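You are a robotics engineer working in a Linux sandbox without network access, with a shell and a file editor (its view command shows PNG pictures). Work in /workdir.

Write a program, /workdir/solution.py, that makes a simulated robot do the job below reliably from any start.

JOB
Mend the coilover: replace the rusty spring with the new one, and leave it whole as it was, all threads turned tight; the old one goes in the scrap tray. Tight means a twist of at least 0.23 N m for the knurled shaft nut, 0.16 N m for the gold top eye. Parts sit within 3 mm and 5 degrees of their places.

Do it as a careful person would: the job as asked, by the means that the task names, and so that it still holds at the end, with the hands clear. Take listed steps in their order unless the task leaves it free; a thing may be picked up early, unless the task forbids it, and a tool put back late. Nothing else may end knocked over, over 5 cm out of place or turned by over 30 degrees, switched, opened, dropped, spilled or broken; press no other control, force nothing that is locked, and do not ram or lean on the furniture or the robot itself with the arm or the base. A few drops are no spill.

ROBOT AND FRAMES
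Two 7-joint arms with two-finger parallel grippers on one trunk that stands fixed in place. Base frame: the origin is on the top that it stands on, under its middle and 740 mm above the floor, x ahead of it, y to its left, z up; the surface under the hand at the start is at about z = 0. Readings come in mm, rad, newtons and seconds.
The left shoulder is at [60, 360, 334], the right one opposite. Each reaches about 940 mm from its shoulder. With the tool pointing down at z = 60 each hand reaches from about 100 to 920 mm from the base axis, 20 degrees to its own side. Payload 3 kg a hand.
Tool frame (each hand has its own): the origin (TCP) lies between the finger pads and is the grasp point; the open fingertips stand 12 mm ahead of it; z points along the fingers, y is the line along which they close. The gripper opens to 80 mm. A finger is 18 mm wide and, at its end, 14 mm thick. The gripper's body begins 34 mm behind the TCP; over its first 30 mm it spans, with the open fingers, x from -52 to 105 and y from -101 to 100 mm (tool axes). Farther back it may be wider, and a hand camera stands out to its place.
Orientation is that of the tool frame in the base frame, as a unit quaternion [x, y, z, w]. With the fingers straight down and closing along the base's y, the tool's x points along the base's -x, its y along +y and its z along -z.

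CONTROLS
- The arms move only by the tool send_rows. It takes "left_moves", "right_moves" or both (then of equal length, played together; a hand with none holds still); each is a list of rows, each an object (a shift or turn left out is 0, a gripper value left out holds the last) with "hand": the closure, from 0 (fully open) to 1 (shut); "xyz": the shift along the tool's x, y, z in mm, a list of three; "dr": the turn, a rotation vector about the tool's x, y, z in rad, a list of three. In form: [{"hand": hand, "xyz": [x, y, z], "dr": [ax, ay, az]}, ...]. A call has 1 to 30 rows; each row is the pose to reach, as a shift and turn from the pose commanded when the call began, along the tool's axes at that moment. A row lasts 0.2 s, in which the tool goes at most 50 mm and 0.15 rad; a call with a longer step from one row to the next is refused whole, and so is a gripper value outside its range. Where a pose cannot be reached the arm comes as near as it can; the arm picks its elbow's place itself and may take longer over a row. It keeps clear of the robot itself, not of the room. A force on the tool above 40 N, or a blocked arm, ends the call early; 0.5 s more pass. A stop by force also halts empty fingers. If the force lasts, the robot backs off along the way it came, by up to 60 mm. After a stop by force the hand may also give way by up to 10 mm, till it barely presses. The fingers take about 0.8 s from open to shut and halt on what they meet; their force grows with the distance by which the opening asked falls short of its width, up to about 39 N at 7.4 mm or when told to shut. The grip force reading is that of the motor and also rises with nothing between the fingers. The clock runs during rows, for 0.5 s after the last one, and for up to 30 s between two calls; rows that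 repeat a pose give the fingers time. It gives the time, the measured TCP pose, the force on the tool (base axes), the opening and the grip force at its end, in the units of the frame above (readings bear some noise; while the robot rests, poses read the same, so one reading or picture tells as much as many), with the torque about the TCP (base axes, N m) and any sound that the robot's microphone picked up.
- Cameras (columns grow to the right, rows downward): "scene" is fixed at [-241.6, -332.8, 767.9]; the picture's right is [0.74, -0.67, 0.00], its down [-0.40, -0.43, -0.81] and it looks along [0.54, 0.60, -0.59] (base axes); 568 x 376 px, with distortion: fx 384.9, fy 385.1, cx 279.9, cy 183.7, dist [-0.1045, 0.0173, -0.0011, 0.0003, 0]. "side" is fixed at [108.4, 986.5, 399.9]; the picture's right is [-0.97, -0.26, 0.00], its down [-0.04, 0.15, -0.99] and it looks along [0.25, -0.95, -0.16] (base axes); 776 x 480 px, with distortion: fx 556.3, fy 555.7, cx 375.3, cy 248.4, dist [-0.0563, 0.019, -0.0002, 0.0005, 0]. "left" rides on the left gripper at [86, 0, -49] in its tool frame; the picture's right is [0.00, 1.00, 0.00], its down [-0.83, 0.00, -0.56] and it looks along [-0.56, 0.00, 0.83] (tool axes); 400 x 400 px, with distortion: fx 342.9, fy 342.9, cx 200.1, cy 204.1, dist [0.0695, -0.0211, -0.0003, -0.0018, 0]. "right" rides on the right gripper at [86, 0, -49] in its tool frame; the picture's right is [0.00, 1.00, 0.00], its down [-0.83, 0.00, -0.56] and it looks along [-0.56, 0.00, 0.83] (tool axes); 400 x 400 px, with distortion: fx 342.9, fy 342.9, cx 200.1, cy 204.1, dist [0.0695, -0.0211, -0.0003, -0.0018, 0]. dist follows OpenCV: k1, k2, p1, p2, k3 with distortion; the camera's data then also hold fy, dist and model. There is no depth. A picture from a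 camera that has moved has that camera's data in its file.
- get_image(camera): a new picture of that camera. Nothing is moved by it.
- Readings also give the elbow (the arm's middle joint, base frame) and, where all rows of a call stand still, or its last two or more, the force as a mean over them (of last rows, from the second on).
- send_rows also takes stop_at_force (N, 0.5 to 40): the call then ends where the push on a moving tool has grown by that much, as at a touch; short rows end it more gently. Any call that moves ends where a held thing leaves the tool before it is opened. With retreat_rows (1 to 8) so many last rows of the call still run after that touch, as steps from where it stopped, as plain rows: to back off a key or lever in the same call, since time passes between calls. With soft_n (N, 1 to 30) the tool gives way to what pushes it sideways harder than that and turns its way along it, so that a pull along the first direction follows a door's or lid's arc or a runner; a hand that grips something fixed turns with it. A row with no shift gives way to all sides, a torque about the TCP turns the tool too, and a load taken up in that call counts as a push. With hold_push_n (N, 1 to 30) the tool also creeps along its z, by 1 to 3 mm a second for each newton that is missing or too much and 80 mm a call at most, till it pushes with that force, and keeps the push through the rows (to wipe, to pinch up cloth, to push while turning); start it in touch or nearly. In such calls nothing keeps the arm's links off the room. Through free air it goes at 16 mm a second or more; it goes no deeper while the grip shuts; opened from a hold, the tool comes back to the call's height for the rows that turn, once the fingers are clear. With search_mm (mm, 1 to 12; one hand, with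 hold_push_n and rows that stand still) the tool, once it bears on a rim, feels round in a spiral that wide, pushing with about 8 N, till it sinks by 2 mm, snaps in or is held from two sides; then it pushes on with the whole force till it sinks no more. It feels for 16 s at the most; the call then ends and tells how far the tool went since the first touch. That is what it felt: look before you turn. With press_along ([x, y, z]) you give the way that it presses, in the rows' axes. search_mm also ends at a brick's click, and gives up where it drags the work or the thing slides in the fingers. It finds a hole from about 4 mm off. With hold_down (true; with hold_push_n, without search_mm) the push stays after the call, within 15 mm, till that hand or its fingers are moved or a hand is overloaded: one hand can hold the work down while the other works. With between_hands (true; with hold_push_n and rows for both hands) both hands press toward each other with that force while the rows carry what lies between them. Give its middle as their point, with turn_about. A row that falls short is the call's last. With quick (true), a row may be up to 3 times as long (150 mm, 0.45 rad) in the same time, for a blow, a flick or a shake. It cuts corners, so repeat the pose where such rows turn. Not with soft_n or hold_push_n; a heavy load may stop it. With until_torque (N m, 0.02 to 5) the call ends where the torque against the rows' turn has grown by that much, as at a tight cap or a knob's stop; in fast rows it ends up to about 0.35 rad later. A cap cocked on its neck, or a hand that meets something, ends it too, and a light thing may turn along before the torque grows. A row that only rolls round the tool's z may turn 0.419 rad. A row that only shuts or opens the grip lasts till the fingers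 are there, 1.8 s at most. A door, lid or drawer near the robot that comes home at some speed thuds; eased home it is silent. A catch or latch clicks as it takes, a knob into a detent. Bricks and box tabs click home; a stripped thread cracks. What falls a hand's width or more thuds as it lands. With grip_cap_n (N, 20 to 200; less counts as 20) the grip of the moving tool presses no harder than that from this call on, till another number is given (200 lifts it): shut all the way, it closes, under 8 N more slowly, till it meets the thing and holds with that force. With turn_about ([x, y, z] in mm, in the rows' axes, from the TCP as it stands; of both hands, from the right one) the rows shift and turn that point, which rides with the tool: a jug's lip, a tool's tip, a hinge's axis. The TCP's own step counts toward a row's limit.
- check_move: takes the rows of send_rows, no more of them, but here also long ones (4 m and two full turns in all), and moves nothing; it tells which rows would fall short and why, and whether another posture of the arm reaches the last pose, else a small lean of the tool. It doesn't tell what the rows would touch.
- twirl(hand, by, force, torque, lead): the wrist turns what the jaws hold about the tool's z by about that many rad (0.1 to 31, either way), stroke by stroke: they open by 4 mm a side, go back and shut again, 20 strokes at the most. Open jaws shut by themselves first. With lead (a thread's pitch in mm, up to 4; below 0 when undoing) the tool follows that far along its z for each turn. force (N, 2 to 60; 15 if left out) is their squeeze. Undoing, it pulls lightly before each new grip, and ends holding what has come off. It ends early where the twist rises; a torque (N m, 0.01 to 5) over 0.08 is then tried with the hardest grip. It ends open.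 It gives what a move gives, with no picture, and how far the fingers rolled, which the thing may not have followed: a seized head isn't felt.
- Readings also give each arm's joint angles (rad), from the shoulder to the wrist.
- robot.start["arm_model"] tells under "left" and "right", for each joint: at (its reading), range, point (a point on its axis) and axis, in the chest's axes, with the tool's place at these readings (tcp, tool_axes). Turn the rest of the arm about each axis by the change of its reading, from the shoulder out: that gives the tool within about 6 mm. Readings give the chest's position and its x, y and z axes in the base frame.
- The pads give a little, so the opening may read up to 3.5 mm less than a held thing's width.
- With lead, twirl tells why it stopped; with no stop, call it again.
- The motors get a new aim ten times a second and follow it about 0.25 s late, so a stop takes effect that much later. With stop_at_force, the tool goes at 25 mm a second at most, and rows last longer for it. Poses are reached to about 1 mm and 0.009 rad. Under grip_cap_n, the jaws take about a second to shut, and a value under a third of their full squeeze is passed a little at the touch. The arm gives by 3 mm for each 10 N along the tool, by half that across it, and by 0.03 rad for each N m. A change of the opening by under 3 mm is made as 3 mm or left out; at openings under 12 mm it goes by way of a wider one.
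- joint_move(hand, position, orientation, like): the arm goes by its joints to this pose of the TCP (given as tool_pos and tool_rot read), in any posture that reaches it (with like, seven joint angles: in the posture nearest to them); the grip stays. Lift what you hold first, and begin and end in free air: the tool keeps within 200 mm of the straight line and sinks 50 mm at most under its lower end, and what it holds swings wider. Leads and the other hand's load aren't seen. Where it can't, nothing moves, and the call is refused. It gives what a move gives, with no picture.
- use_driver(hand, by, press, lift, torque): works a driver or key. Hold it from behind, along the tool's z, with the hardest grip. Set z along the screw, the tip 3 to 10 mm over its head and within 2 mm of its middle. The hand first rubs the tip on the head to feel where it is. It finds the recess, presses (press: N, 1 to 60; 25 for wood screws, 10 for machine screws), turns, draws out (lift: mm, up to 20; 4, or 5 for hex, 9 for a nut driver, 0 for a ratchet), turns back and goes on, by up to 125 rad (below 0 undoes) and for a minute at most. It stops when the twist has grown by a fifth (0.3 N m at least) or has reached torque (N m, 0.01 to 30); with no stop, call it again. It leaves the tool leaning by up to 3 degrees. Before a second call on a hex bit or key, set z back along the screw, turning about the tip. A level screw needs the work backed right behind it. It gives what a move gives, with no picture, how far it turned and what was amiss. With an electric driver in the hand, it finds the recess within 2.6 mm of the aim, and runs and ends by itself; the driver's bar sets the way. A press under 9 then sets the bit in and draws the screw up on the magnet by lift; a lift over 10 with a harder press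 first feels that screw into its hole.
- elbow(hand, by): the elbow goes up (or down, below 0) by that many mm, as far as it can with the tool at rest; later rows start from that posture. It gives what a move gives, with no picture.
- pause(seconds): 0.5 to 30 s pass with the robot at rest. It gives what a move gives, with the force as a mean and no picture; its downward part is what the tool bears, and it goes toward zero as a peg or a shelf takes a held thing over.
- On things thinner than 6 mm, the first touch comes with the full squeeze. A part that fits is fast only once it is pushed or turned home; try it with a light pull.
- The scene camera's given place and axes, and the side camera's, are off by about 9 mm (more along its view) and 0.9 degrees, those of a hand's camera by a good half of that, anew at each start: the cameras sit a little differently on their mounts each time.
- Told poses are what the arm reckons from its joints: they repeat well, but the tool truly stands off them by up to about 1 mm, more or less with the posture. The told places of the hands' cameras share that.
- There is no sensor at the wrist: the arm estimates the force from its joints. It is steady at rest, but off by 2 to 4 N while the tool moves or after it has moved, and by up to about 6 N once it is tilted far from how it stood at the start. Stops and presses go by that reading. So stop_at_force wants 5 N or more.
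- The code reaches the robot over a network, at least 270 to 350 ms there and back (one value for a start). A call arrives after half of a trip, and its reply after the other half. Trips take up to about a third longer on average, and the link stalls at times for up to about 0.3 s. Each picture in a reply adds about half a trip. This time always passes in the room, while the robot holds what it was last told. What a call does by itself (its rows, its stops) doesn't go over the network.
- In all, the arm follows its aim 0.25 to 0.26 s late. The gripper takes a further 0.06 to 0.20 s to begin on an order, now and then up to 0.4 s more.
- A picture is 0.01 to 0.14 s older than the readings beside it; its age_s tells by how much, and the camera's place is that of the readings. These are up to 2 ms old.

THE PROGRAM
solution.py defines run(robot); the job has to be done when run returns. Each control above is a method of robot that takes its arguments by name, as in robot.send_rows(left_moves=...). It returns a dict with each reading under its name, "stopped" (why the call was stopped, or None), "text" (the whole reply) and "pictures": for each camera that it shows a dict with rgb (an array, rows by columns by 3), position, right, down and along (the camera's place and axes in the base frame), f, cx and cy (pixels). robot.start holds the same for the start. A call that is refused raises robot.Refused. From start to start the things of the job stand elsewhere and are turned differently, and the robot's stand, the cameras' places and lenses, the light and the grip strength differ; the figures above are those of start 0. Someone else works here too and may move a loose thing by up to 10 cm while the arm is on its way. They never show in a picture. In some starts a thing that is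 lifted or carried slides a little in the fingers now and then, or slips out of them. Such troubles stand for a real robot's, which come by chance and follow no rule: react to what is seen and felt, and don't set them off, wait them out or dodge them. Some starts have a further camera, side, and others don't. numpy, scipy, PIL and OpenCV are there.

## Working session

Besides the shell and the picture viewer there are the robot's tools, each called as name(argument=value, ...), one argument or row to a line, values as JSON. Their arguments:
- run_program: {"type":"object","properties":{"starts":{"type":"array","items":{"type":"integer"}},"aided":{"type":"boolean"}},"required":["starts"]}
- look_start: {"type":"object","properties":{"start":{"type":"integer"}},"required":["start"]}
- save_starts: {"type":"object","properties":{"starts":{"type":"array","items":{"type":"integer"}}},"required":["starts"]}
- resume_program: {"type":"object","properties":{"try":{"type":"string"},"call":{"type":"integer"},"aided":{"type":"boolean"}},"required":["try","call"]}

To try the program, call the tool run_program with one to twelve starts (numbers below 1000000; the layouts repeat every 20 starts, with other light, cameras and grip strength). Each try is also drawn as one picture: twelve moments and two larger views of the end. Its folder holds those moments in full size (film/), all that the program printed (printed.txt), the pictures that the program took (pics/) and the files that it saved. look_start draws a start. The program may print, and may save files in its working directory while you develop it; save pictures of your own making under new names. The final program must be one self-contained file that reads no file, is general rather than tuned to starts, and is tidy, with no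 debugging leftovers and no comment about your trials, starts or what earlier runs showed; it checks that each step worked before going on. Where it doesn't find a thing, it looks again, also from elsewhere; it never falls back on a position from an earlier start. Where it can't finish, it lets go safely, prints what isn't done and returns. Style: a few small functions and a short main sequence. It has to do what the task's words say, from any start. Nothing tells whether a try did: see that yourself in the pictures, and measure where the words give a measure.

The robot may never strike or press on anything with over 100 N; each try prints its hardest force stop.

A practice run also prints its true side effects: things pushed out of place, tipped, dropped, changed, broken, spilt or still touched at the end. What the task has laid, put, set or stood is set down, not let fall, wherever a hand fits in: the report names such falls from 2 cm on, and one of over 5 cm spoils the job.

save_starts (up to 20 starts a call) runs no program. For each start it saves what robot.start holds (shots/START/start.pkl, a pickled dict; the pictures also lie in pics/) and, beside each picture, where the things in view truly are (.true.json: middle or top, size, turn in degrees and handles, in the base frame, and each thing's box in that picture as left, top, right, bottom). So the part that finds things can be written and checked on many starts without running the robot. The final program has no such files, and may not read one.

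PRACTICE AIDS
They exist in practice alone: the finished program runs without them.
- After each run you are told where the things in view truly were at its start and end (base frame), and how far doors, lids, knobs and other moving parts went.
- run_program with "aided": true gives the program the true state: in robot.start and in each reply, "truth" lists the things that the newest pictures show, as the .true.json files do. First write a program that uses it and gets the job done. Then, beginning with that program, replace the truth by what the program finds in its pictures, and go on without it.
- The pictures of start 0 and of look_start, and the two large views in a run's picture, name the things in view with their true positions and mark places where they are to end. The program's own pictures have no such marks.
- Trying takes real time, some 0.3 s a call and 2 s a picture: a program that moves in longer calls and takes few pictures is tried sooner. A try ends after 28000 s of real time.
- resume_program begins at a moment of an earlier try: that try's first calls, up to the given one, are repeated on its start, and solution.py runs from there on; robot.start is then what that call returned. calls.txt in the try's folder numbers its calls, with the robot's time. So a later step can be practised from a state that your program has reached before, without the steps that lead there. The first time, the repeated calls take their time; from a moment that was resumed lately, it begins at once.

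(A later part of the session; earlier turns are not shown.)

```bash
cd /workdir; cat src/a_parts.py src/b_view.py
```

```text
"""Mends the coilover.

The right arm takes the parts off one by one, parks them, swaps the spring and builds up again.
Discs, nut and eye are held from above. Springs and coupler sit too deep on the shaft for that: they
are held from the side and wait on the upright main spring (the "tower"), where the hand fits.
Every part is looked at before it is taken and after it is put; one that fell is found and stood up.
The left arm only fetches what the right one cannot reach.
Lengths are in mm and in the base frame; yaw, tilt and heading are in degrees.
"""
from collections import namedtuple
from itertools import islice, product
from operator import attrgetter

import cv2
import numpy as np
from scipy.optimize import least_squares
from scipy.spatial.transform import Rotation

# level: height of the part's foot on the damper; hold, side_hold: how far over its middle it is gripped;
# pry: how far it forces the turning jaws apart once it is tight.
Part = namedtuple('Part', 'name colour radius bore height level hold side_hold pitch turns twist pry', defaults=[0] * 5)
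EYE = Part('gold top eye', 'gold', 15, 0, 40, 203, 7.5, 12, pitch=1.25, turns=4, twist=0.16, pry=1.3)
NUT = Part('knurled shaft nut', 'grey', 15.4, 4.8, 10, 192, 8.5, pitch=1.5, turns=6, twist=0.23, pry=0.8)
PERCH = Part('black top perch', 'black', 26, 5.4, 12, 180, 8)
WASHER = Part('bronze thrust washer', 'bronze', 21, 5.4, 8, 172, 10)
SEAT = Part('white spring seat', 'white', 27, 5.4, 12, 160, 12)
MAIN = Part('yellow main spring', 'gold', 25.7, 18.8, 80, 84, 32, 30)
COUPLER = Part('red spring coupler', 'red', 28, 15.5, 16, 72, 9, 5)
RUSTY = Part('rusty spring', 'rust', 25.7, 18.8, 26, 50, 7, 13)
NEW = Part('new spring', 'blue', 25.7, 18.8, 26, 50, 7, 13)
ONE_WAY_UP = (EYE, PERCH, SEAT)
# What each ring stands on in the tower, and the height of its foot there.
TOWER = {MAIN: (None, 0), COUPLER: (MAIN, 76), RUSTY: (COUPLER, 88), NEW: (COUPLER, 88)}

# Least and greatest hue, saturation and brightness, with the table's grey at brightness 1.
COLOURS = {'red': ((-20, .45, .15), (12, 1, 9)), 'rust': ((13, .4, .15), (32, 1, 1.1)),
           'bronze': ((20, .4, .3), (36, 1, 9)), 'gold': ((35, .45, .2), (60, 1, 9)),
           'green': ((75, .1, .1), (185, 1, .8)), 'blue': ((200, .4, .15), (245, 1, 9)),
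           'black': ((-60, 0, 0), (300, .4, .55)), 'grey': ((-60, 0, .3), (300, .25, 9)),
           'white': ((-60, 0, 1.08), (300, .3, 9)), 'paper': ((-60, 0, 1.33), (300, .3, 9))}
FAIR_FIT, GOOD_FIT = 0.17, 0.3

TABLE, TABLE_SPAN = (330, 100, 0), (330, 560, 0)
SHAFT_TOP = 208
TRAVEL_HEIGHT, SWING_HEIGHT = 275, 360
TIGHTEST_HEIGHT = 125  # the wrist is level with the shoulder, so the elbow is bent most
ROOMY = 16
UP = np.array([0., 0., 1.])

# Points of the hand, in tool axes.
CAMERA = np.array([86, 0, -49])
FINGERTIPS = np.array([(9, 0, 12), (-9, 0, 12)])
CORNERS = np.vstack([FINGERTIPS, (-50, 0, -42), (105, 0, -34)])
SIDE_POSTURES = [0.9, 0.3, 0.0, 2.4, 2.4, 1.15, 0.3], [0.9, 0.3, 0.0, 2.4, 2.4, 1.15, -2.8]
REST_POSTURE = [0.8, -0.5, -1.3, 1.7, -0.45, 1.55, 0.0]

# The columns of rot are the thing's own axes: z runs through a bore, x along the eye's ring or the tray.
Pose = namedtuple('Pose', 'middle rot')
Fit = namedtuple('Fit', 'score pose')
# An arm takes a part with the tool axes rot, and sets it down on the spot with the tool axes put_rot.
Carry = namedtuple('Carry', 'arm rot spot put_rot')
score_of = attrgetter('score')


class GiveUp(Exception):
    """The job cannot be finished."""


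class Retry(GiveUp):
    """A step went wrong in a way that a new look and another go may mend."""


def attitude(heading, tilt=0, roll=0):
    """A thing's axes, with its top tilted towards the heading."""
    return Rotation.from_euler('ZYZ', [heading, tilt, roll], degrees=True).as_matrix()


def frame(yaw, tilt=0):
    """Tool axes with the camera on the yaw side and the fingers tilted from the vertical that way."""
    return attitude(yaw, -tilt) * [1, -1, -1]


def frames(*tilts):
    """Tool axes all round at these tilts, the easiest first."""
    return [frame(270 + turn, tilt) for tilt in tilts for turn in sorted(range(-180, 180, 15), key=abs)]


TOP, SIDE = frame(270), frame(90, 72)


def tilt_of(axis):
    return np.degrees(np.arccos(np.clip(axis[2], -1, 1)))


def heading_of(direction):
    return np.degrees(np.arctan2(direction[1], direction[0]))


def angle_between(a, b):
    return np.degrees(np.arccos(np.clip(((a * b).sum() - 1) / 2, -1, 1)))


def apart(a, b):
    return np.hypot(a[0] - b[0], a[1] - b[1])


def place(pose, points):
    return pose.middle + np.asarray(points) @ pose.rot.T


def upright(pose):
    return pose.rot[2, 2] > 0.999


def level(pose):
    return abs(pose.rot[2, 2]) > 0.999


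def levelled(part, rot, limit):
    """The attitude, made exactly upright or upside down if it is within the limit of that."""
    if rot[2, 2] < 0 and part not in ONE_WAY_UP:
        rot = rot * [1, -1, -1]
    tilt = tilt_of(rot[:, 2])
    return attitude(heading_of(rot[:, 0]), 180 * (tilt > 90)) if abs(tilt - 90) > 90 - limit else rot


def extent(part, rot, direction):
    """How far the part reaches from its middle in that direction."""
    x, y, z = direction @ rot
    if part is EYE:
        return max(14.3 * np.hypot(x, z) + 6.8 * abs(y) + 5.7 * z, -20 * z)
    return np.hypot(x, y) * part.radius + abs(z) * part.height / 2


def set_down(part, spot, rot):
    return Pose(spot + extent(part, rot, -UP) * UP, rot)


def width_of(part, pose, rot):
    """The part's width between the jaws."""
    return sum(extent(part, pose.rot, side * rot[:, 1]) for side in (1, -1))


def opening_for(part):
    return 2 * part.radius + 22


def lowest(rot, points):
    """The least height of the TCP at which these points of the hand clear the table."""
    return 1.2 - (points @ rot[2]).min()


def grasp_point(part, pose, rot):
    """Where the TCP goes to hold the part; from the side it stays short, to keep the camera off the shaft."""
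    top = pose.rot[:, 2] * (1 if pose.rot[2, 2] > -0.5 else -1)
    along = rot[:, 2] @ top
    if part.side_hold and along > -0.53:
        point = pose.middle + part.side_hold * top - 4 * (rot[:, 2] - along * top)
    else:
        point = pose.middle + part.hold * top
    return np.r_[point[:2], max(point[2], lowest(rot, FINGERTIPS))]


def put_point(part, pose, carry):
    """Where the TCP is when the carry has set the part down, and the part's pose then."""
    turn = carry.put_rot @ carry.rot.T
    end = set_down(part, carry.spot, turn @ pose.rot)
    return end.middle + turn @ (grasp_point(part, pose, carry.rot) - pose.middle), end


def look_point(part, pose, rot):
    """Where the TCP goes for the camera to see the part from close by."""
    return pose.middle + (extent(part, pose.rot, UP) + 15) * UP - 60 * rot[:, 2]


def clearance(balls, posts):
    """Least gap between balls (x, y, z, radius) and upright posts (x, y, radius, height)."""
    balls, posts = np.asarray(balls, float)[..., None, :], np.asarray(posts, float)
    beside = np.hypot(balls[..., 0] - posts[:, 0], balls[..., 1] - posts[:, 1]) - posts[:, 2]
    return (np.maximum(beside, balls[..., 2] - posts[:, 3]) - balls[..., 3]).min(axis=(-1, -2))


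def in_sight(camera, points, posts):
    """Whether the line from the camera to each of the points passes no post."""
    lines = np.linspace(points, points + 0.8 * (camera - points), 12, axis=-2)
    return clearance(np.insert(lines, 3, 0, axis=-1), posts) > 0


class View:
    """A hand camera's picture, with the error of its mount (shift and turn, in its own axes) taken out."""

    def __init__(self, picture, error):
        self.picture, self.masks = picture, {}
        self.mount(error)
        rgb = cv2.GaussianBlur(picture['rgb'].astype(np.float32), (0, 0), 1.3) + 2
        pixels = rgb[:300].reshape(-1, 3)
        greyish = np.ptp(pixels, axis=1) < 0.3 * pixels.max(axis=1)
        self.rgb = rgb / np.median(pixels[greyish] if greyish.any() else pixels, axis=0)
        self.hsv = cv2.cvtColor(self.rgb, cv2.COLOR_RGB2HSV)
        self.hsv[..., 0] = (self.hsv[..., 0] + 60) % 360 - 60
        self.rgb[305:, :125] = self.rgb[305:, 275:] = np.nan  # the fingers

    def mount(self, error):
        axes = np.column_stack([self.picture[name] for name in ('right', 'down', 'along')])
        self.origin = self.picture['position'] + axes @ error[:3]
        self.axes = axes @ Rotation.from_rotvec(error[3:]).as_matrix()

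    def local(self, points):
        return (points - self.origin) @ self.axes

    def project(self, points):
        local = self.local(points)
        x, y = (local[..., k] / np.maximum(local[..., 2], 1) for k in (0, 1))
        k1, k2, p1, p2, _ = self.picture.get('dist', np.zeros(5))
        rr = np.minimum(x * x + y * y, 1.5)
        gain = 1 + k1 * rr + k2 * rr * rr
        x, y = x * gain + 2 * p1 * x * y + p2 * (rr + 2 * x * x), y * gain + p1 * (rr + 2 * y * y) + 2 * p2 * x * y
        focal = self.picture['f'], self.picture.get('fy', self.picture['f'])
        return np.stack([x, y], -1) * focal + (self.picture['cx'], self.picture['cy'])

    def sample(self, points, colour=None):
        """The picture, or the share of that colour, at a 2-D array of points in space; NaN where out of sight."""
        if colour and colour not in self.masks:
            self.masks[colour] = cv2.inRange(self.hsv, *COLOURS[colour]) / np.float32(255) + 0 * self.rgb[..., 0]
        return cv2.remap(self.masks[colour] if colour else self.rgb, self.project(points).astype(np.float32), None,
                         cv2.INTER_LINEAR, borderValue=(np.nan,) * 3)


# Each edge is a point, the edge's direction and the normals of the two faces that meet there.
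# The points of the halo lie beside the thing and should not have its colour.
Shape = namedtuple('Shape', 'colour edges halo', defaults=[None])


def circle(radius, height, facing, count=32, bore=False):
    out = np.array([attitude(angle)[:, 0] for angle in np.arange(count) * 360 / count])
    face = np.tile(facing * UP, (count, 1))
    return np.stack([radius * out + height * UP, np.cross(face, -out if bore else out), face, out * (not bore)], 1)


def rectangle(length, width, height):
    return np.array([(out * a / 2 + np.cross(UP, out) * t * b + height * UP, np.cross(UP, out), UP, 0 * UP)
                     for out, a, b in zip([attitude(90 * k)[:, 0] for k in range(4)], (length, width) * 2, (width, length) * 2)
                     for t in np.linspace(-0.45, 0.45, 9)])


def turned(edges, rot, shift):
    return edges @ rot.T + np.outer([1, 0, 0, 0], shift)


def shape_of(part):
    half = part.height / 2
    if part is EYE:
        ring = np.vstack([circle(radius, 6.6 * end, end, count, bore) for end in (1, -1)
                          for radius, count, bore in ((14.3, 24, False), (7.3, 10, True))])
        ring = turned(ring, attitude(90, 90), 5.7 * UP)
        return Shape(part.colour, np.vstack([ring[ring[:, 0, 2] > -5], circle(11, -half, -1, 20)]))
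    edges = []
    for end in (1, -1):
        narrowed = (part, end) in ((COUPLER, 1), (COUPLER, -1), (SEAT, -1), (PERCH, 1))
        edges += [circle(part.radius, end * (half - 4.3 * narrowed), end), circle(part.bore, end * half, end, 16, bore=True)]
    return Shape(part.colour, np.vstack(edges))


def leaflet_shape():
    """The lower part of the leaning board, about the middle of its front edge."""
    slope = attitude(0, -63)
    edges, *halos = (turned(rectangle(200 + more, 420 + more, 0)[9:], slope, 100 * slope[:, 0]) for more in (0, 40, 170, 240))
    return Shape('paper', edges, np.vstack(halos)[:, 0])


def lattice(middle, spans, step):
    lines = [np.arange(-(span // step), span // step + 1) * step for span in spans]
    return middle + np.stack(np.meshgrid(*lines), -1).reshape(-1, 3)


# Things that stand on the table: their shapes, and the places and headings at which they are sought.
PLATE = Shape('green', rectangle(90, 120, 8)), lattice(TABLE, TABLE_SPAN, 8), [0]
TRAY = Shape('red', rectangle(140, 110, 28)), lattice(TABLE, TABLE_SPAN, 12), range(0, 180, 15)
LEAFLET = leaflet_shape(), lattice((480, 200, 0), (160, 320, 0), 8), range(-24, 25, 3)
SPARE = shape_of(NEW), lattice(TABLE + NEW.height / 2 * UP, TABLE_SPAN, 7), [0]


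def mean_seen(values, least):
    values = np.hstack(values)
    return np.nansum(values, axis=1) / np.maximum(np.isfinite(values).sum(axis=1), least)


def rate(views, shape, middles, rots, gap):
    """How well (0 to 1) the shape's edges show in the views, with its colour inside, at each of the poses."""
    point, along, face, wall = (shape.edges[:, k] @ np.swapaxes(rots, -1, -2) for k in range(4))
    point = point + middles[:, None]
    steps, tones = [], []
    for view in views:
        sight = view.origin - point
        on_face, on_wall = (np.einsum('...k,...k', sight, normal) for normal in (face, wall))
        out = np.cross(along, sight)
        out *= (np.sign(on_face - on_wall) / np.linalg.norm(out, axis=2))[..., None]
        out[np.maximum(on_face, on_wall) <= 0] = np.nan
        step = np.tanh(2 * np.linalg.norm(view.sample(point - gap * out) - view.sample(point + gap * out), axis=2))
        tones.append(view.sample(point - max(gap, 2) * out, shape.colour))
        steps.append(step * (0.3 + 0.7 * tones[-1]))
    least = 0.5 * len(shape.edges)
    score = mean_seen(steps, least) * np.minimum(1, 0.15 + 1.5 * mean_seen(tones, least))
    if shape.halo is not None:
        halo = shape.halo @ np.swapaxes(rots, -1, -2) + middles[:, None]
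        score *= (1 - mean_seen([view.sample(halo, shape.colour) for view in views], 9)) ** 3
    return score


def scan(views, shape, middles, rot, gap):
    """The scores of the shape at each of the middles."""
    return np.concatenate([rate(views, shape, chunk, rot, gap) for chunk in np.array_split(middles, len(middles) // 500 + 1)])


def best_of(views, shape, middles, rot, gap):
    scores = scan(views, shape, middles, rot, gap)
    return Fit(scores.max(), Pose(middles[scores.argmax()], rot))


def refine(views, shape, pose, shift, turn, finest=0.7):
    """Tries poses ever closer round the best, first by that shift and turn along and about x, y and z."""
    random, (middle, rot) = np.random.default_rng(0), pose
    for shrink in 0.8 ** np.arange(14):
        shifts, turns = random.normal(size=(2, 200, 3)) * shrink * np.array([shift, np.radians(turn)])[:, None]
        gap = max(finest, 0.6 * shrink * max(shift))
        best = np.argsort(rate(views, shape, middle + shifts, Rotation.from_rotvec(turns).as_matrix() @ rot, gap))[-8:]
        middle, rot = middle + shifts[best].mean(axis=0), Rotation.from_rotvec(turns[best].mean(axis=0)).as_matrix() @ rot
    return Fit(rate(views, shape, middle[None], rot, 1.5 * finest)[0], Pose(middle, rot))


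def fit_fixture(views, shape, middles, headings):
    """The best fit of a thing that stands on the table."""
    start = max((best_of(views, shape, middles, attitude(heading), 7) for heading in headings), key=score_of)
    return refine(views, shape, start.pose, (8, 8, 0), (0, 0, np.ptp(headings[:2]) / 2), 2)


def rests(part):
    """The attitudes in which the part can rest on a level surface."""
    if part is EYE:
        return ([attitude(heading) for heading in range(0, 180, 30)]
                + [attitude(heading, *lying) for lying in ((99, 90), (81, 0)) for heading in range(0, 360, 24)])
    ends = 2 if part in ONE_WAY_UP else 1
    return ([attitude(0, 180 * end) for end in range(ends)]
            + [attitude(heading, 90) for heading in range(0, 180 * ends, 15 if part is MAIN else 22)])


def plausible(part, fit):
    """The fit, marked down if it is sunk in the table, or a disc on its edge: any straight edge looks like that."""
    sunk = fit.pose.middle[2] < extent(part, fit.pose.rot, -UP) - 3
    on_edge = part.height < 20 and abs(fit.pose.rot[2, 2]) < 0.5
    return fit._replace(score=0.7 * fit.score) if sunk or on_edge else fit


def may_show(view, part, middles):
    """Whether the view has the part's colour, and more than a plain surface, round each of the middles."""
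    patch = middles[:, None] + lattice(0, (1, 1, 0), 0.5) * part.radius
    return (view.sample(patch, part.colour).mean(axis=1) > 0.1) & (view.sample(patch).std(axis=1).max(axis=1) > 0.05)


def resting_fits(views, part, bench, grid):
    """Fits of the part at rest on whatever is at the grid's points, the best first."""
    shape, spots, posts = shape_of(part), bench.surface(part, grid), bench.posts(part)
    spots = spots[np.any([may_show(view, part, spots + 10 * UP) for view in views], axis=0)]
    spots = np.array([spot for spot in spots if any(in_sight(view.origin, spot + 8 * UP, posts) for view in views)])
    fits = []
    for rot in rests(part) if len(spots) else []:
        middles = set_down(part, spots, rot).middle
        scores = scan(views, shape, middles, rot, 3)
        fits += [plausible(part, Fit(scores[k], Pose(middles[k], rot))) for k in np.argsort(scores)[-40:]]
    return sorted(fits, key=score_of, reverse=True)


def distinct(fits, count, distance, angle=360):
    """The first so many fits that are that far from, or turned against, the ones before."""
    kept = []
    for fit in fits:
        if len(kept) < count and all(apart(fit.pose.middle, other.pose.middle) > distance
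                                     or angle_between(fit.pose.rot, other.pose.rot) > angle for other in kept):
            kept.append(fit)
    return kept


def locate(views, part, guess, bench):
    """Where the part is: as guessed or, if that fits clearly better, at rest near by, askew or higher up."""
    def refined(starts, shift, turn):
        return max((plausible(part, refine(views, shape, fit.pose, shift, turn)) for fit in starts), key=score_of)

    shape = shape_of(part)
    near, above = (best_of(views, shape, lattice(guess.middle + rise * UP, (12, 12, rise), 3), guess.rot, 2) for rise in (0, 27))
    span = 25 if near.score > GOOD_FIT else 75
    others = distinct(resting_fits(views, part, bench, lattice(guess.middle, (span, span, 0), 5)), 3, 20, 40)
    if part in (PERCH, SEAT):
        others.append(best_of(views, shape, lattice(guess.middle, (12, 12, 0), 3), guess.rot * [1, -1, -1], 2))
    best = refined([near], (2.5, 2.5, 0), (0, 0, 12))
    for fit, lead in ((refined(others or [near], (2.5, 2.5, 0), (0, 0, 12)), 1.1 if guess is bench.poses[part] else 1),
                      (refined([near, above] + others, (4, 4, 5), (12, 12, 12)), 1.2)):
        best = fit if fit.score > lead * best.score else best
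    return Fit(best.score, Pose(best.pose.middle, levelled(part, best.pose.rot, 7)))
```

```bash
cd /workdir; cat src/c_arm.py src/d_bench.py
```

```text
class Arm:
    """One arm: its readings, its moves and a model of its joints."""

    def __init__(self, robot, side):
        self.robot, self.side, self.reply = robot, side, robot.start
        self.model = {key: np.array(value) for key, value in robot.start['arm_model'][side].items()}
        self.chest = np.array(robot.start['chest position'])
        self.camera_error = np.zeros(6)
        self.state, self.solved, self.out_of_reach = None, {}, []

    def read(self, name):
        return np.array(self.reply[f'{self.side}_{name}'], float)

    pos = property(lambda self: self.read('tool_pos'))
    rot = property(lambda self: Rotation.from_quat(self.read('tool_rot')).as_matrix())
    width = property(lambda self: float(self.read('width')))
    holding = property(lambda self: self.width > 6 and self.read('gripper_force') > 10)

    def view(self):
        return View(self.robot.get_image(camera=self.side)['pictures'][self.side], self.camera_error)

    def send(self, rows, **options):
        """Plays the rows; tells whether they were stopped early."""
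        self.reply = self.robot.send_rows(**{f'{self.side}_moves': rows}, **options)
        if 'left the tool' in (self.reply['stopped'] or ''):
            raise Retry('it slipped out of the fingers')
        return bool(self.reply['stopped'])

    def fail(self, pos, rot):
        """Notes a pose that is not to be tried again, and that the posture needs setting afresh."""
        self.state = None
        self.out_of_reach.append((pos, rot))
        raise Retry(f'the {self.side} arm did not get there')

    def move(self, pos, rot=None, step=35, touch=None):
        """Goes straight to a pose, or until it touches something with that force."""
        rot = self.rot if rot is None else rot
        shift, turn = self.rot.T @ (pos - self.pos), Rotation.from_matrix(self.rot.T @ rot).as_rotvec()
        low, high = self.model['range'][6]
        if abs(turn[2]) > 1.2 and not low < self.read('joint angles')[6] + turn[2] < high:
            turn *= 1 - 2 * np.pi / np.linalg.norm(turn)
        count = int(max(np.linalg.norm(shift) / step, np.linalg.norm(turn) / 0.13)) + 1
        rows = [dict(xyz=list(shift * k / count), dr=list(turn * k / count)) for k in range(1, min(count, 30) + 1)]
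        stopped = self.send(rows, **({'stop_at_force': touch} if touch else {}))
        if count > 30 and not stopped:
            self.move(pos, rot, step, touch)
        elif not (touch and stopped) and (np.linalg.norm(pos - self.pos) > 6 or angle_between(rot, self.rot) > 5):
            self.fail(pos, rot)

    def lower(self, height, slack):
        """Goes down gently, to just under that height or to a touch; tells whether it came within the slack."""
        for _ in range(2):
            self.move(np.r_[self.pos[:2], height - 2], step=4, touch=6)
            if self.pos[2] < height + slack:
                return True
        return False

    def rise(self, height):
        if self.pos[2] < height - 2:
            self.move(np.r_[self.pos[:2], height])

    def reach(self, pos, rot, over=0, height=TRAVEL_HEIGHT):
        """Goes up to that height, across and down to so far over the pose; for a wide turn, by a fresh posture."""
        turn, end = angle_between(self.rot, rot), pos + over * UP
        if self.state != 'working' or (turn > 45 and self.rot[:, 2] @ rot[:, 2] < 0.99):
            above, _ = self.postures(pos, rot) or self.postures(end, rot) or self.fail(pos, rot)
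            self.swing(np.r_[pos[:2], max(end[2], SWING_HEIGHT)], rot, above)
        else:
            if turn > 10 or apart(pos, self.pos) > 65:
                self.rise(height)
            self.move(np.r_[pos[:2], max(end[2], self.pos[2])], rot)
        if self.pos[2] > end[2] + 2:
            self.move(end, rot)

    def swing(self, pos, rot, joints):
        self.rise(SWING_HEIGHT)
        try:
            self.reply = self.robot.joint_move(hand=self.side, position=list(pos), like=list(joints),
                                               orientation=list(Rotation.from_matrix(rot).as_quat()))
        except self.robot.Refused:
            self.fail(pos, rot)
        self.state = 'working'

    def rest(self):
        """Folds the arm away, with the shoulder's narrow side to the table."""
        if self.state != 'resting':
            self.swing(*self.skeleton(REST_POSTURE)[:2], REST_POSTURE)
        self.state = 'resting'

    def roll(self, angle, pitch=0, **options):
        """Turns about the tool's z, following a thread of that pitch; tells whether it was stopped early."""
        steps = np.linspace(0, angle, int(abs(angle) / 0.35) + 2)[1:]
        return self.send([dict(dr=[0, 0, a], xyz=[0, 0, a * pitch / (2 * np.pi)]) for a in steps], **options)

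    def open(self, width=80):
        self.send([dict(hand=1 - width / 80)])

    def close(self):
        self.send([dict(hand=1)])

    def skeleton(self, joints):
        """Tool position and axes, and a point on each joint's axis with its direction."""
        axes = self.model['axis'] / np.linalg.norm(self.model['axis'], axis=1, keepdims=True)
        turns = Rotation.from_rotvec(axes * (joints - self.model['at'])[:, None]).as_matrix()
        rot, shift, points, directions = np.eye(3), self.chest, [], []
        for point, axis, turn in zip(self.model['point'], axes, turns):
            points.append(rot @ point + shift)
            directions.append(rot @ axis)
            rot, shift = rot @ turn, shift + rot @ (point - turn @ point)
        return rot @ self.model['tcp'] + shift, rot @ self.model['tool_axes'].T, np.array(points), np.array(directions)

    def solve(self, pos, rot, joints):
        """Joint angles for a pose, near the given ones and off the joints' limits, or None."""
        for _ in range(40):
            tcp, axes, points, directions = self.skeleton(joints)
            error = np.r_[(pos - tcp) / 300, Rotation.from_matrix(rot @ axes.T).as_rotvec()]
            if np.linalg.norm(error) < 0.003:
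                return joints
            jacobian = np.vstack([np.cross(directions, tcp - points).T / 300, directions.T])
            change = jacobian.T @ np.linalg.solve(jacobian @ jacobian.T + 1e-3 * np.eye(6), error)
            joints = np.clip(joints + change * min(1, 0.4 / abs(change).max()), *(self.model['range'] + [0.08, -0.08]).T)
        return None

    def postures(self, pos, rot):
        key = tuple(np.round(np.r_[pos, 100 * rot.ravel()]))
        if key not in self.solved:
            self.solved[key] = self.work_out_postures(pos, rot)
        return self.solved[key]

    def work_out_postures(self, pos, rot):
        """Joint angles, elbow up, for the hand high above a pose and come down to it, or None."""
        mirror = self.model['axis'][0, 2]
        bearing = mirror * np.radians(heading_of(pos - self.chest - self.model['point'][0]))
        last = (bearing - mirror * np.arctan2(-rot[0, 1], rot[1, 1]) + 1.25 * np.pi) % (2 * np.pi) - 1.25 * np.pi
        seeds = [[bearing, 0.3, 0, 2.1, 0, 0.75, last]]
        if tilt_of(-rot[:, 2]) > 45:
            seeds.insert(0, SIDE_POSTURES[int(rot[2, 0] < 0)])
        for seed in seeds:
            way = [np.array(seed)]
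            for height in (SWING_HEIGHT, TIGHTEST_HEIGHT, 0):
                way.append(None if way[-1] is None else self.solve(np.r_[pos[:2], max(pos[2], height)], rot, way[-1]))
            if way[-1] is not None:
                return way[1], way[-1]
        return None

    def balls(self, pos, rot, opening, joints=None):
        """Balls (x, y, z, radius) that fill the hand and, given the joint angles, the forearm."""
        fingers = [(0, side * (opening / 2 + out), z, radius) for side in (-1, 1)
                   for out, z, radius in ((7, 3, 9), (12, -12, 10), (20, -26, 12))]
        body = [(x, y, z, 20) for x in (-32, 12) for y in range(-81, 82, 27) for z in (-54, -80)]
        balls = np.array(fingers + body + [(55, 0, -58, 22), (83, 0, -58, 22), (0, 0, -130, 48), (0, 0, -190, 52)], float)
        balls[:, :3] = balls[:, :3] @ rot.T + pos
        if joints is None:
            return balls
        points = self.skeleton(joints)[2]
        return np.vstack([balls, np.c_[np.linspace(points[5], points[3], 6), np.full(6, 72)]])

    def has_room(self, pos, rot, opening, posts, gap):
        """Whether the arm reaches the pose, and comes down to it with that gap to the posts."""
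        if (pos[2] < lowest(rot, CORNERS) - 0.1 or clearance(self.balls(pos, rot, opening), posts) < gap
                or any(apart(pos, at) < 60 and angle_between(rot, axes) < 25 for at, axes in self.out_of_reach)):
            return False
        postures = self.postures(pos, rot)
        return bool(postures) and clearance(self.balls(pos, rot, opening, postures[1]), posts) >= gap


def good_grips(part, pose):
    """Grips that leave the part level: the tool axes, and the tool's tilt for setting it down."""
    if level(pose):
        across_flats = [frame(heading_of(pose.rot[:, 0]) + turn) for turn in (0, 180)]
        return [(rot, 0) for rot in (across_flats if part is EYE else frames(0))]
    heading, tilt = heading_of(pose.rot[:, 2]), tilt_of(pose.rot[:, 2])
    tip = tilt - 180 if tilt > 135 else tilt
    grips = [(frame(heading + turn, lean), lean + way * share * tip) for share in (1, 0.9, 0.8)
             for lean in (0, 20, -15, 35, -25, -30, 50, 60) for turn, way in ((0, 1), (180, -1))]
    return [grip for grip in grips if grip[1] < 85]


def any_grips(part, pose):
    """Grips that move the part as it lies."""
    heading = heading_of(pose.rot[:, 0 if level(pose) else 2]) if part is EYE or not level(pose) else 270
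    turns = sorted(range(-180, 180, 15), key=lambda turn: (turn % 90 > 0, abs(turn)))
    grips = [(frame(heading + turn, tilt), tilt) for tilt in (0, 20, 35, 50) for turn in turns]
    return [grip for grip in grips if width_of(part, pose, grip[0]) < opening_for(part) - 6]


def turning_grips():
    """Grips for a disc that is upside down on the damper: set down past its edge, it tips right way up."""
    return [(frame(yaw, -62), 60) for yaw in (265, 250, 280, 235, 295, 220, 205)]


class Bench:
    """What stands where on the table, and where there is room."""

    def __init__(self, right, left, axis, tray, leaflet):
        self.right, self.left = right, left
        self.axis = self.side_axis = axis
        self.tray, self.leaflet = tray, leaflet
        self.tower = self.tower_side = self.side_room = None
        self.poses = {part: set_down(part, self.damper_spot(part), attitude(270))
                      for part in (EYE, NUT, PERCH, WASHER, SEAT, MAIN, COUPLER, RUSTY)}

    def damper_spot(self, part):
        """Where the part's foot goes on the damper; the arm reckons the axis a little differently from the side."""
        return np.r_[(self.side_axis if part in TOWER else self.axis)[:2], part.level]

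    def tower_spot(self, part):
        below, height = TOWER[part]
        return np.r_[(self.poses[below].middle if below else self.tower)[:2], height]

    def on_damper(self, pose):
        return apart(pose.middle, self.axis) < 12 and pose.middle[2] > 50

    def on_tower(self, part, pose):
        shift = pose.middle - set_down(part, self.tower_spot(part), pose.rot).middle
        return upright(pose) and apart(shift, (0, 0)) < 12 and abs(shift[2]) < 5

    def in_tray(self, pose):
        return (abs((pose.middle - self.tray.middle) @ self.tray.rot) < (60, 45, 35)).all()

    def supports(self, without):
        """What a part may rest on, as posts: the damper's plate, the tray's floor and the other parts."""
        posts = [(*(self.axis[:2] + (dx, dy)), 25, 8) for dx in (-24, 24) for dy in (-40, 0, 40)]
        posts += [(*place(self.tray, [u, v, 0])[:2], 35, 4) for u in (-40, 0, 40) for v in (-24, 24)]
        return posts + [(*pose.middle[:2], np.hypot(part.radius, 0 if level(pose) else part.height / 2),
                         pose.middle[2] + extent(part, pose.rot, UP)) for part, pose in self.poses.items() if part is not without]

    def surface(self, part, grid):
        """The grid's points at the height of what the part would rest on there."""
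        x, y, radius, height = np.array(self.supports(part)).T
        return np.c_[grid[:, :2], ((np.hypot(grid[:, :1] - x, grid[:, 1:2] - y) < radius) * height).max(axis=1)]

    def posts(self, without=None, floor=0):
        """Everything in the way above that floor, as posts: robot, damper, tray, leaflet, wall and parts."""
        x, y, _ = self.axis
        posts = [(0, 0, 42, 900), (60, 360, 98, 450), (60, -360, 98, 450)] + self.supports(without)
        posts += [(x, y, 6, SHAFT_TOP), (x, y, 16, 130), (x, y, 30, 50)] + [(x, y - dy, 15, 42) for dy in (40, 55, 72)]
        rim = [(u, v) for u in np.linspace(-67, 67, 12) for v in np.linspace(-52, 52, 10) if abs(u) > 66 or abs(v) > 51]
        posts += [(*place(self.tray, [u, v, 0])[:2], 6, 28) for u, v in rim]
        board = [(*place(self.leaflet, [u, v, 0])[:2], 14, min(265, 2 * u))
                 for u in (10, 30, 50, 70, 90, 115, 145, 180) for v in np.linspace(-205, 205, 21)]
        posts = np.array(posts + board + [(max(board)[0] + 9020, 0, 9000, 2000)])
        return posts[posts[:, 3] > floor + 4.5 * (floor > 2)]

    def spots(self):
        """Spots of the table in front of the robot, the nearest to the damper first."""
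        return sorted(lattice((360, -40, 0), (200, 340, 0), 20), key=lambda spot: apart(spot, self.axis))

    def plan_tower(self):
        """Picks the tower's spot: open from the side and from above, and out of the way of the other work."""
        def side_poses(spot, rot):
            return [(point(MAIN, set_down(MAIN, spot, np.eye(3)), rot), rot) for point in (grasp_point, look_point)]

        def balls(poses):
            return np.vstack([arm.balls(pos, rot, 80, (arm.postures(pos, rot) or [None])[-1]) for pos, rot in poses])

        arm = self.right
        posts, at_damper = self.posts(), balls(side_poses(self.axis, SIDE))
        for gap in (20, 12, 4):
            for spot in self.spots():
                if (min(apart(spot, self.poses[NEW].middle), apart(spot, self.tray.middle)) < 105 + gap
                        or clearance([(*spot, 60)], posts) < 0 or clearance(at_damper, [(*spot[:2], 28, 115)]) < gap
                        or not any(arm.has_room(spot + 95 * UP, rot, 80, posts, gap) for rot in frames(0))):
                    continue
                for rot in (frame(yaw, 72) for yaw in (90, 75, 105, 60, 120)):
                    if all(arm.has_room(*pose, 80, posts, gap) for pose in side_poses(spot, rot)):
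                        self.tower, self.tower_side = spot, rot
                        self.side_room = np.vstack([at_damper, balls(side_poses(spot, rot))])
                        return
        raise GiveUp('there is no room to stand the main spring')

    def is_free(self, part, spot, posts, gap):
        """Whether the part can wait on that spot of the table without being in the way."""
        reach = max(part.radius, part.height / 2)
        return (clearance([(*spot[:2], 0, reach + 15)], posts) > gap and apart(spot, self.tower) > reach + 55 + gap
                and clearance(self.side_room, [(*spot[:2], reach, part.height)]) > min(gap, 15))

    def viewpoints(self, part, pose, goal):
        """Ways to see the part: an arm, two places of its hand and the tool axes."""
        posts = self.posts(part)
        if self.on_damper(pose) or (part in TOWER and goal != 'tray' and self.on_tower(part, pose)):
            rot = TOP if part not in TOWER else SIDE if self.on_damper(pose) else self.tower_side
            yield self.right, look_point(part, pose, rot) + np.outer((0, 70), UP), rot
            return
        for arm, rise, rot in product((self.right, self.left), (0, 80), frames(0, 20, 35)):
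            for side in (45, -45):
                places = look_point(part, pose, rot) + rise * UP + np.outer((0, 1), 60 * UP + side * rot[:, 1])
                if all(in_sight(pos + rot @ CAMERA, pose.middle, posts) and arm.has_room(pos, rot, 80, posts, ROOMY)
                       for pos in places):
                    yield arm, places, rot

    def grips(self, part, pose, arm, gap):
        """Ways for the arm to take the part with that gap, the best first: tool axes and tilt for setting it down."""
        if self.on_damper(pose) and pose.rot[2, 2] > 0:
            return [(TOP, 0)]
        posts = self.posts(part, pose.middle[2] - extent(part, pose.rot, -UP))
        grips = turning_grips() if self.on_damper(pose) else good_grips(part, pose)
        if gap < ROOMY and not self.on_damper(pose):
            grips += any_grips(part, pose)
        return (grip for grip in grips if arm.has_room(grasp_point(part, pose, grip[0]), grip[0], opening_for(part), posts, gap))

    def fits(self, part, pose, carry, posts, gap):
        """Whether the hand has room at the end of the carry; it may let go a hair over the table."""
        pos, _ = put_point(part, pose, carry)
        return carry.arm.has_room(pos + 3 * UP, carry.put_rot, opening_for(part), posts, gap)

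    def carry_on(self, part, pose, goal, arm, rot, tilt):
        """A carry with that grip to the part's goal, or to the tower on the way there, or None."""
        if goal == 'table' or not level(pose) or self.on_damper(pose) or (arm is self.left and goal != 'tray'):
            return None
        if part not in TOWER:
            square = any(np.allclose(rot, good) for good, _ in good_grips(part, pose))
            return Carry(arm, rot, self.damper_spot(part), TOP) if square else None
        spot = self.tray.middle + 4 * UP if goal == 'tray' else self.tower_spot(part)
        posts, carries = self.posts(part, spot[2]), [Carry(arm, rot, spot, put_rot) for put_rot in frames(tilt)]
        return next((carry for gap in (ROOMY, 7, 3) for carry in carries if self.fits(part, pose, carry, posts, gap)), None)

    def carry_aside(self, part, pose, goal, arm, rot, tilt):
        """A carry with that grip to a free spot where the right arm can take the part again, or None."""
        def open_to_right(end):
            end = set_down(part, end.middle * (1 - UP), levelled(part, end.rot, 60))
            return any(self.right.has_room(grasp_point(part, end, rot), rot, opening_for(part), posts, gap)
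                       for rot, _ in good_grips(part, end))

        posts, choice = self.posts(part), frames(tilt)
        if put_point(part, pose, Carry(arm, rot, 0 * UP, choice[0]))[0][2] + 3 < lowest(choice[0], CORNERS):
            return None
        for gap in (18, 10, 4):
            for spot in (spot for spot in self.spots() if self.is_free(part, spot, posts, gap)):
                for carry in (Carry(arm, rot, spot, put_rot) for put_rot in choice):
                    if self.fits(part, pose, carry, posts, gap) and open_to_right(put_point(part, pose, carry)[1]):
                        return carry
        return None

    def plan(self, part, pose, goal):
        """The next carry: towards the part's goal if a roomy grip will do that, else to a better place."""
        if part in TOWER and self.on_damper(pose):
            return Carry(self.right, SIDE, self.tower_spot(part), self.tower_side)
        if part in TOWER and goal == 'damper' and self.on_tower(part, pose):
            return Carry(self.right, self.tower_side, self.damper_spot(part), SIDE)
        roomy = [(self.right, ROOMY)] + list(product((self.right, self.left), (7, 1)))
        for choice in (roomy, [(self.right, -7), (self.left, -7)]):
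            for route, (arm, gap) in product((self.carry_on, self.carry_aside), choice):
                for grip in self.grips(part, pose, arm, gap):
                    carry = route(part, pose, goal, arm, *grip)
                    if carry:
                        return carry
        raise GiveUp(f'there is no way to take the {part.name} from where it lies')
```

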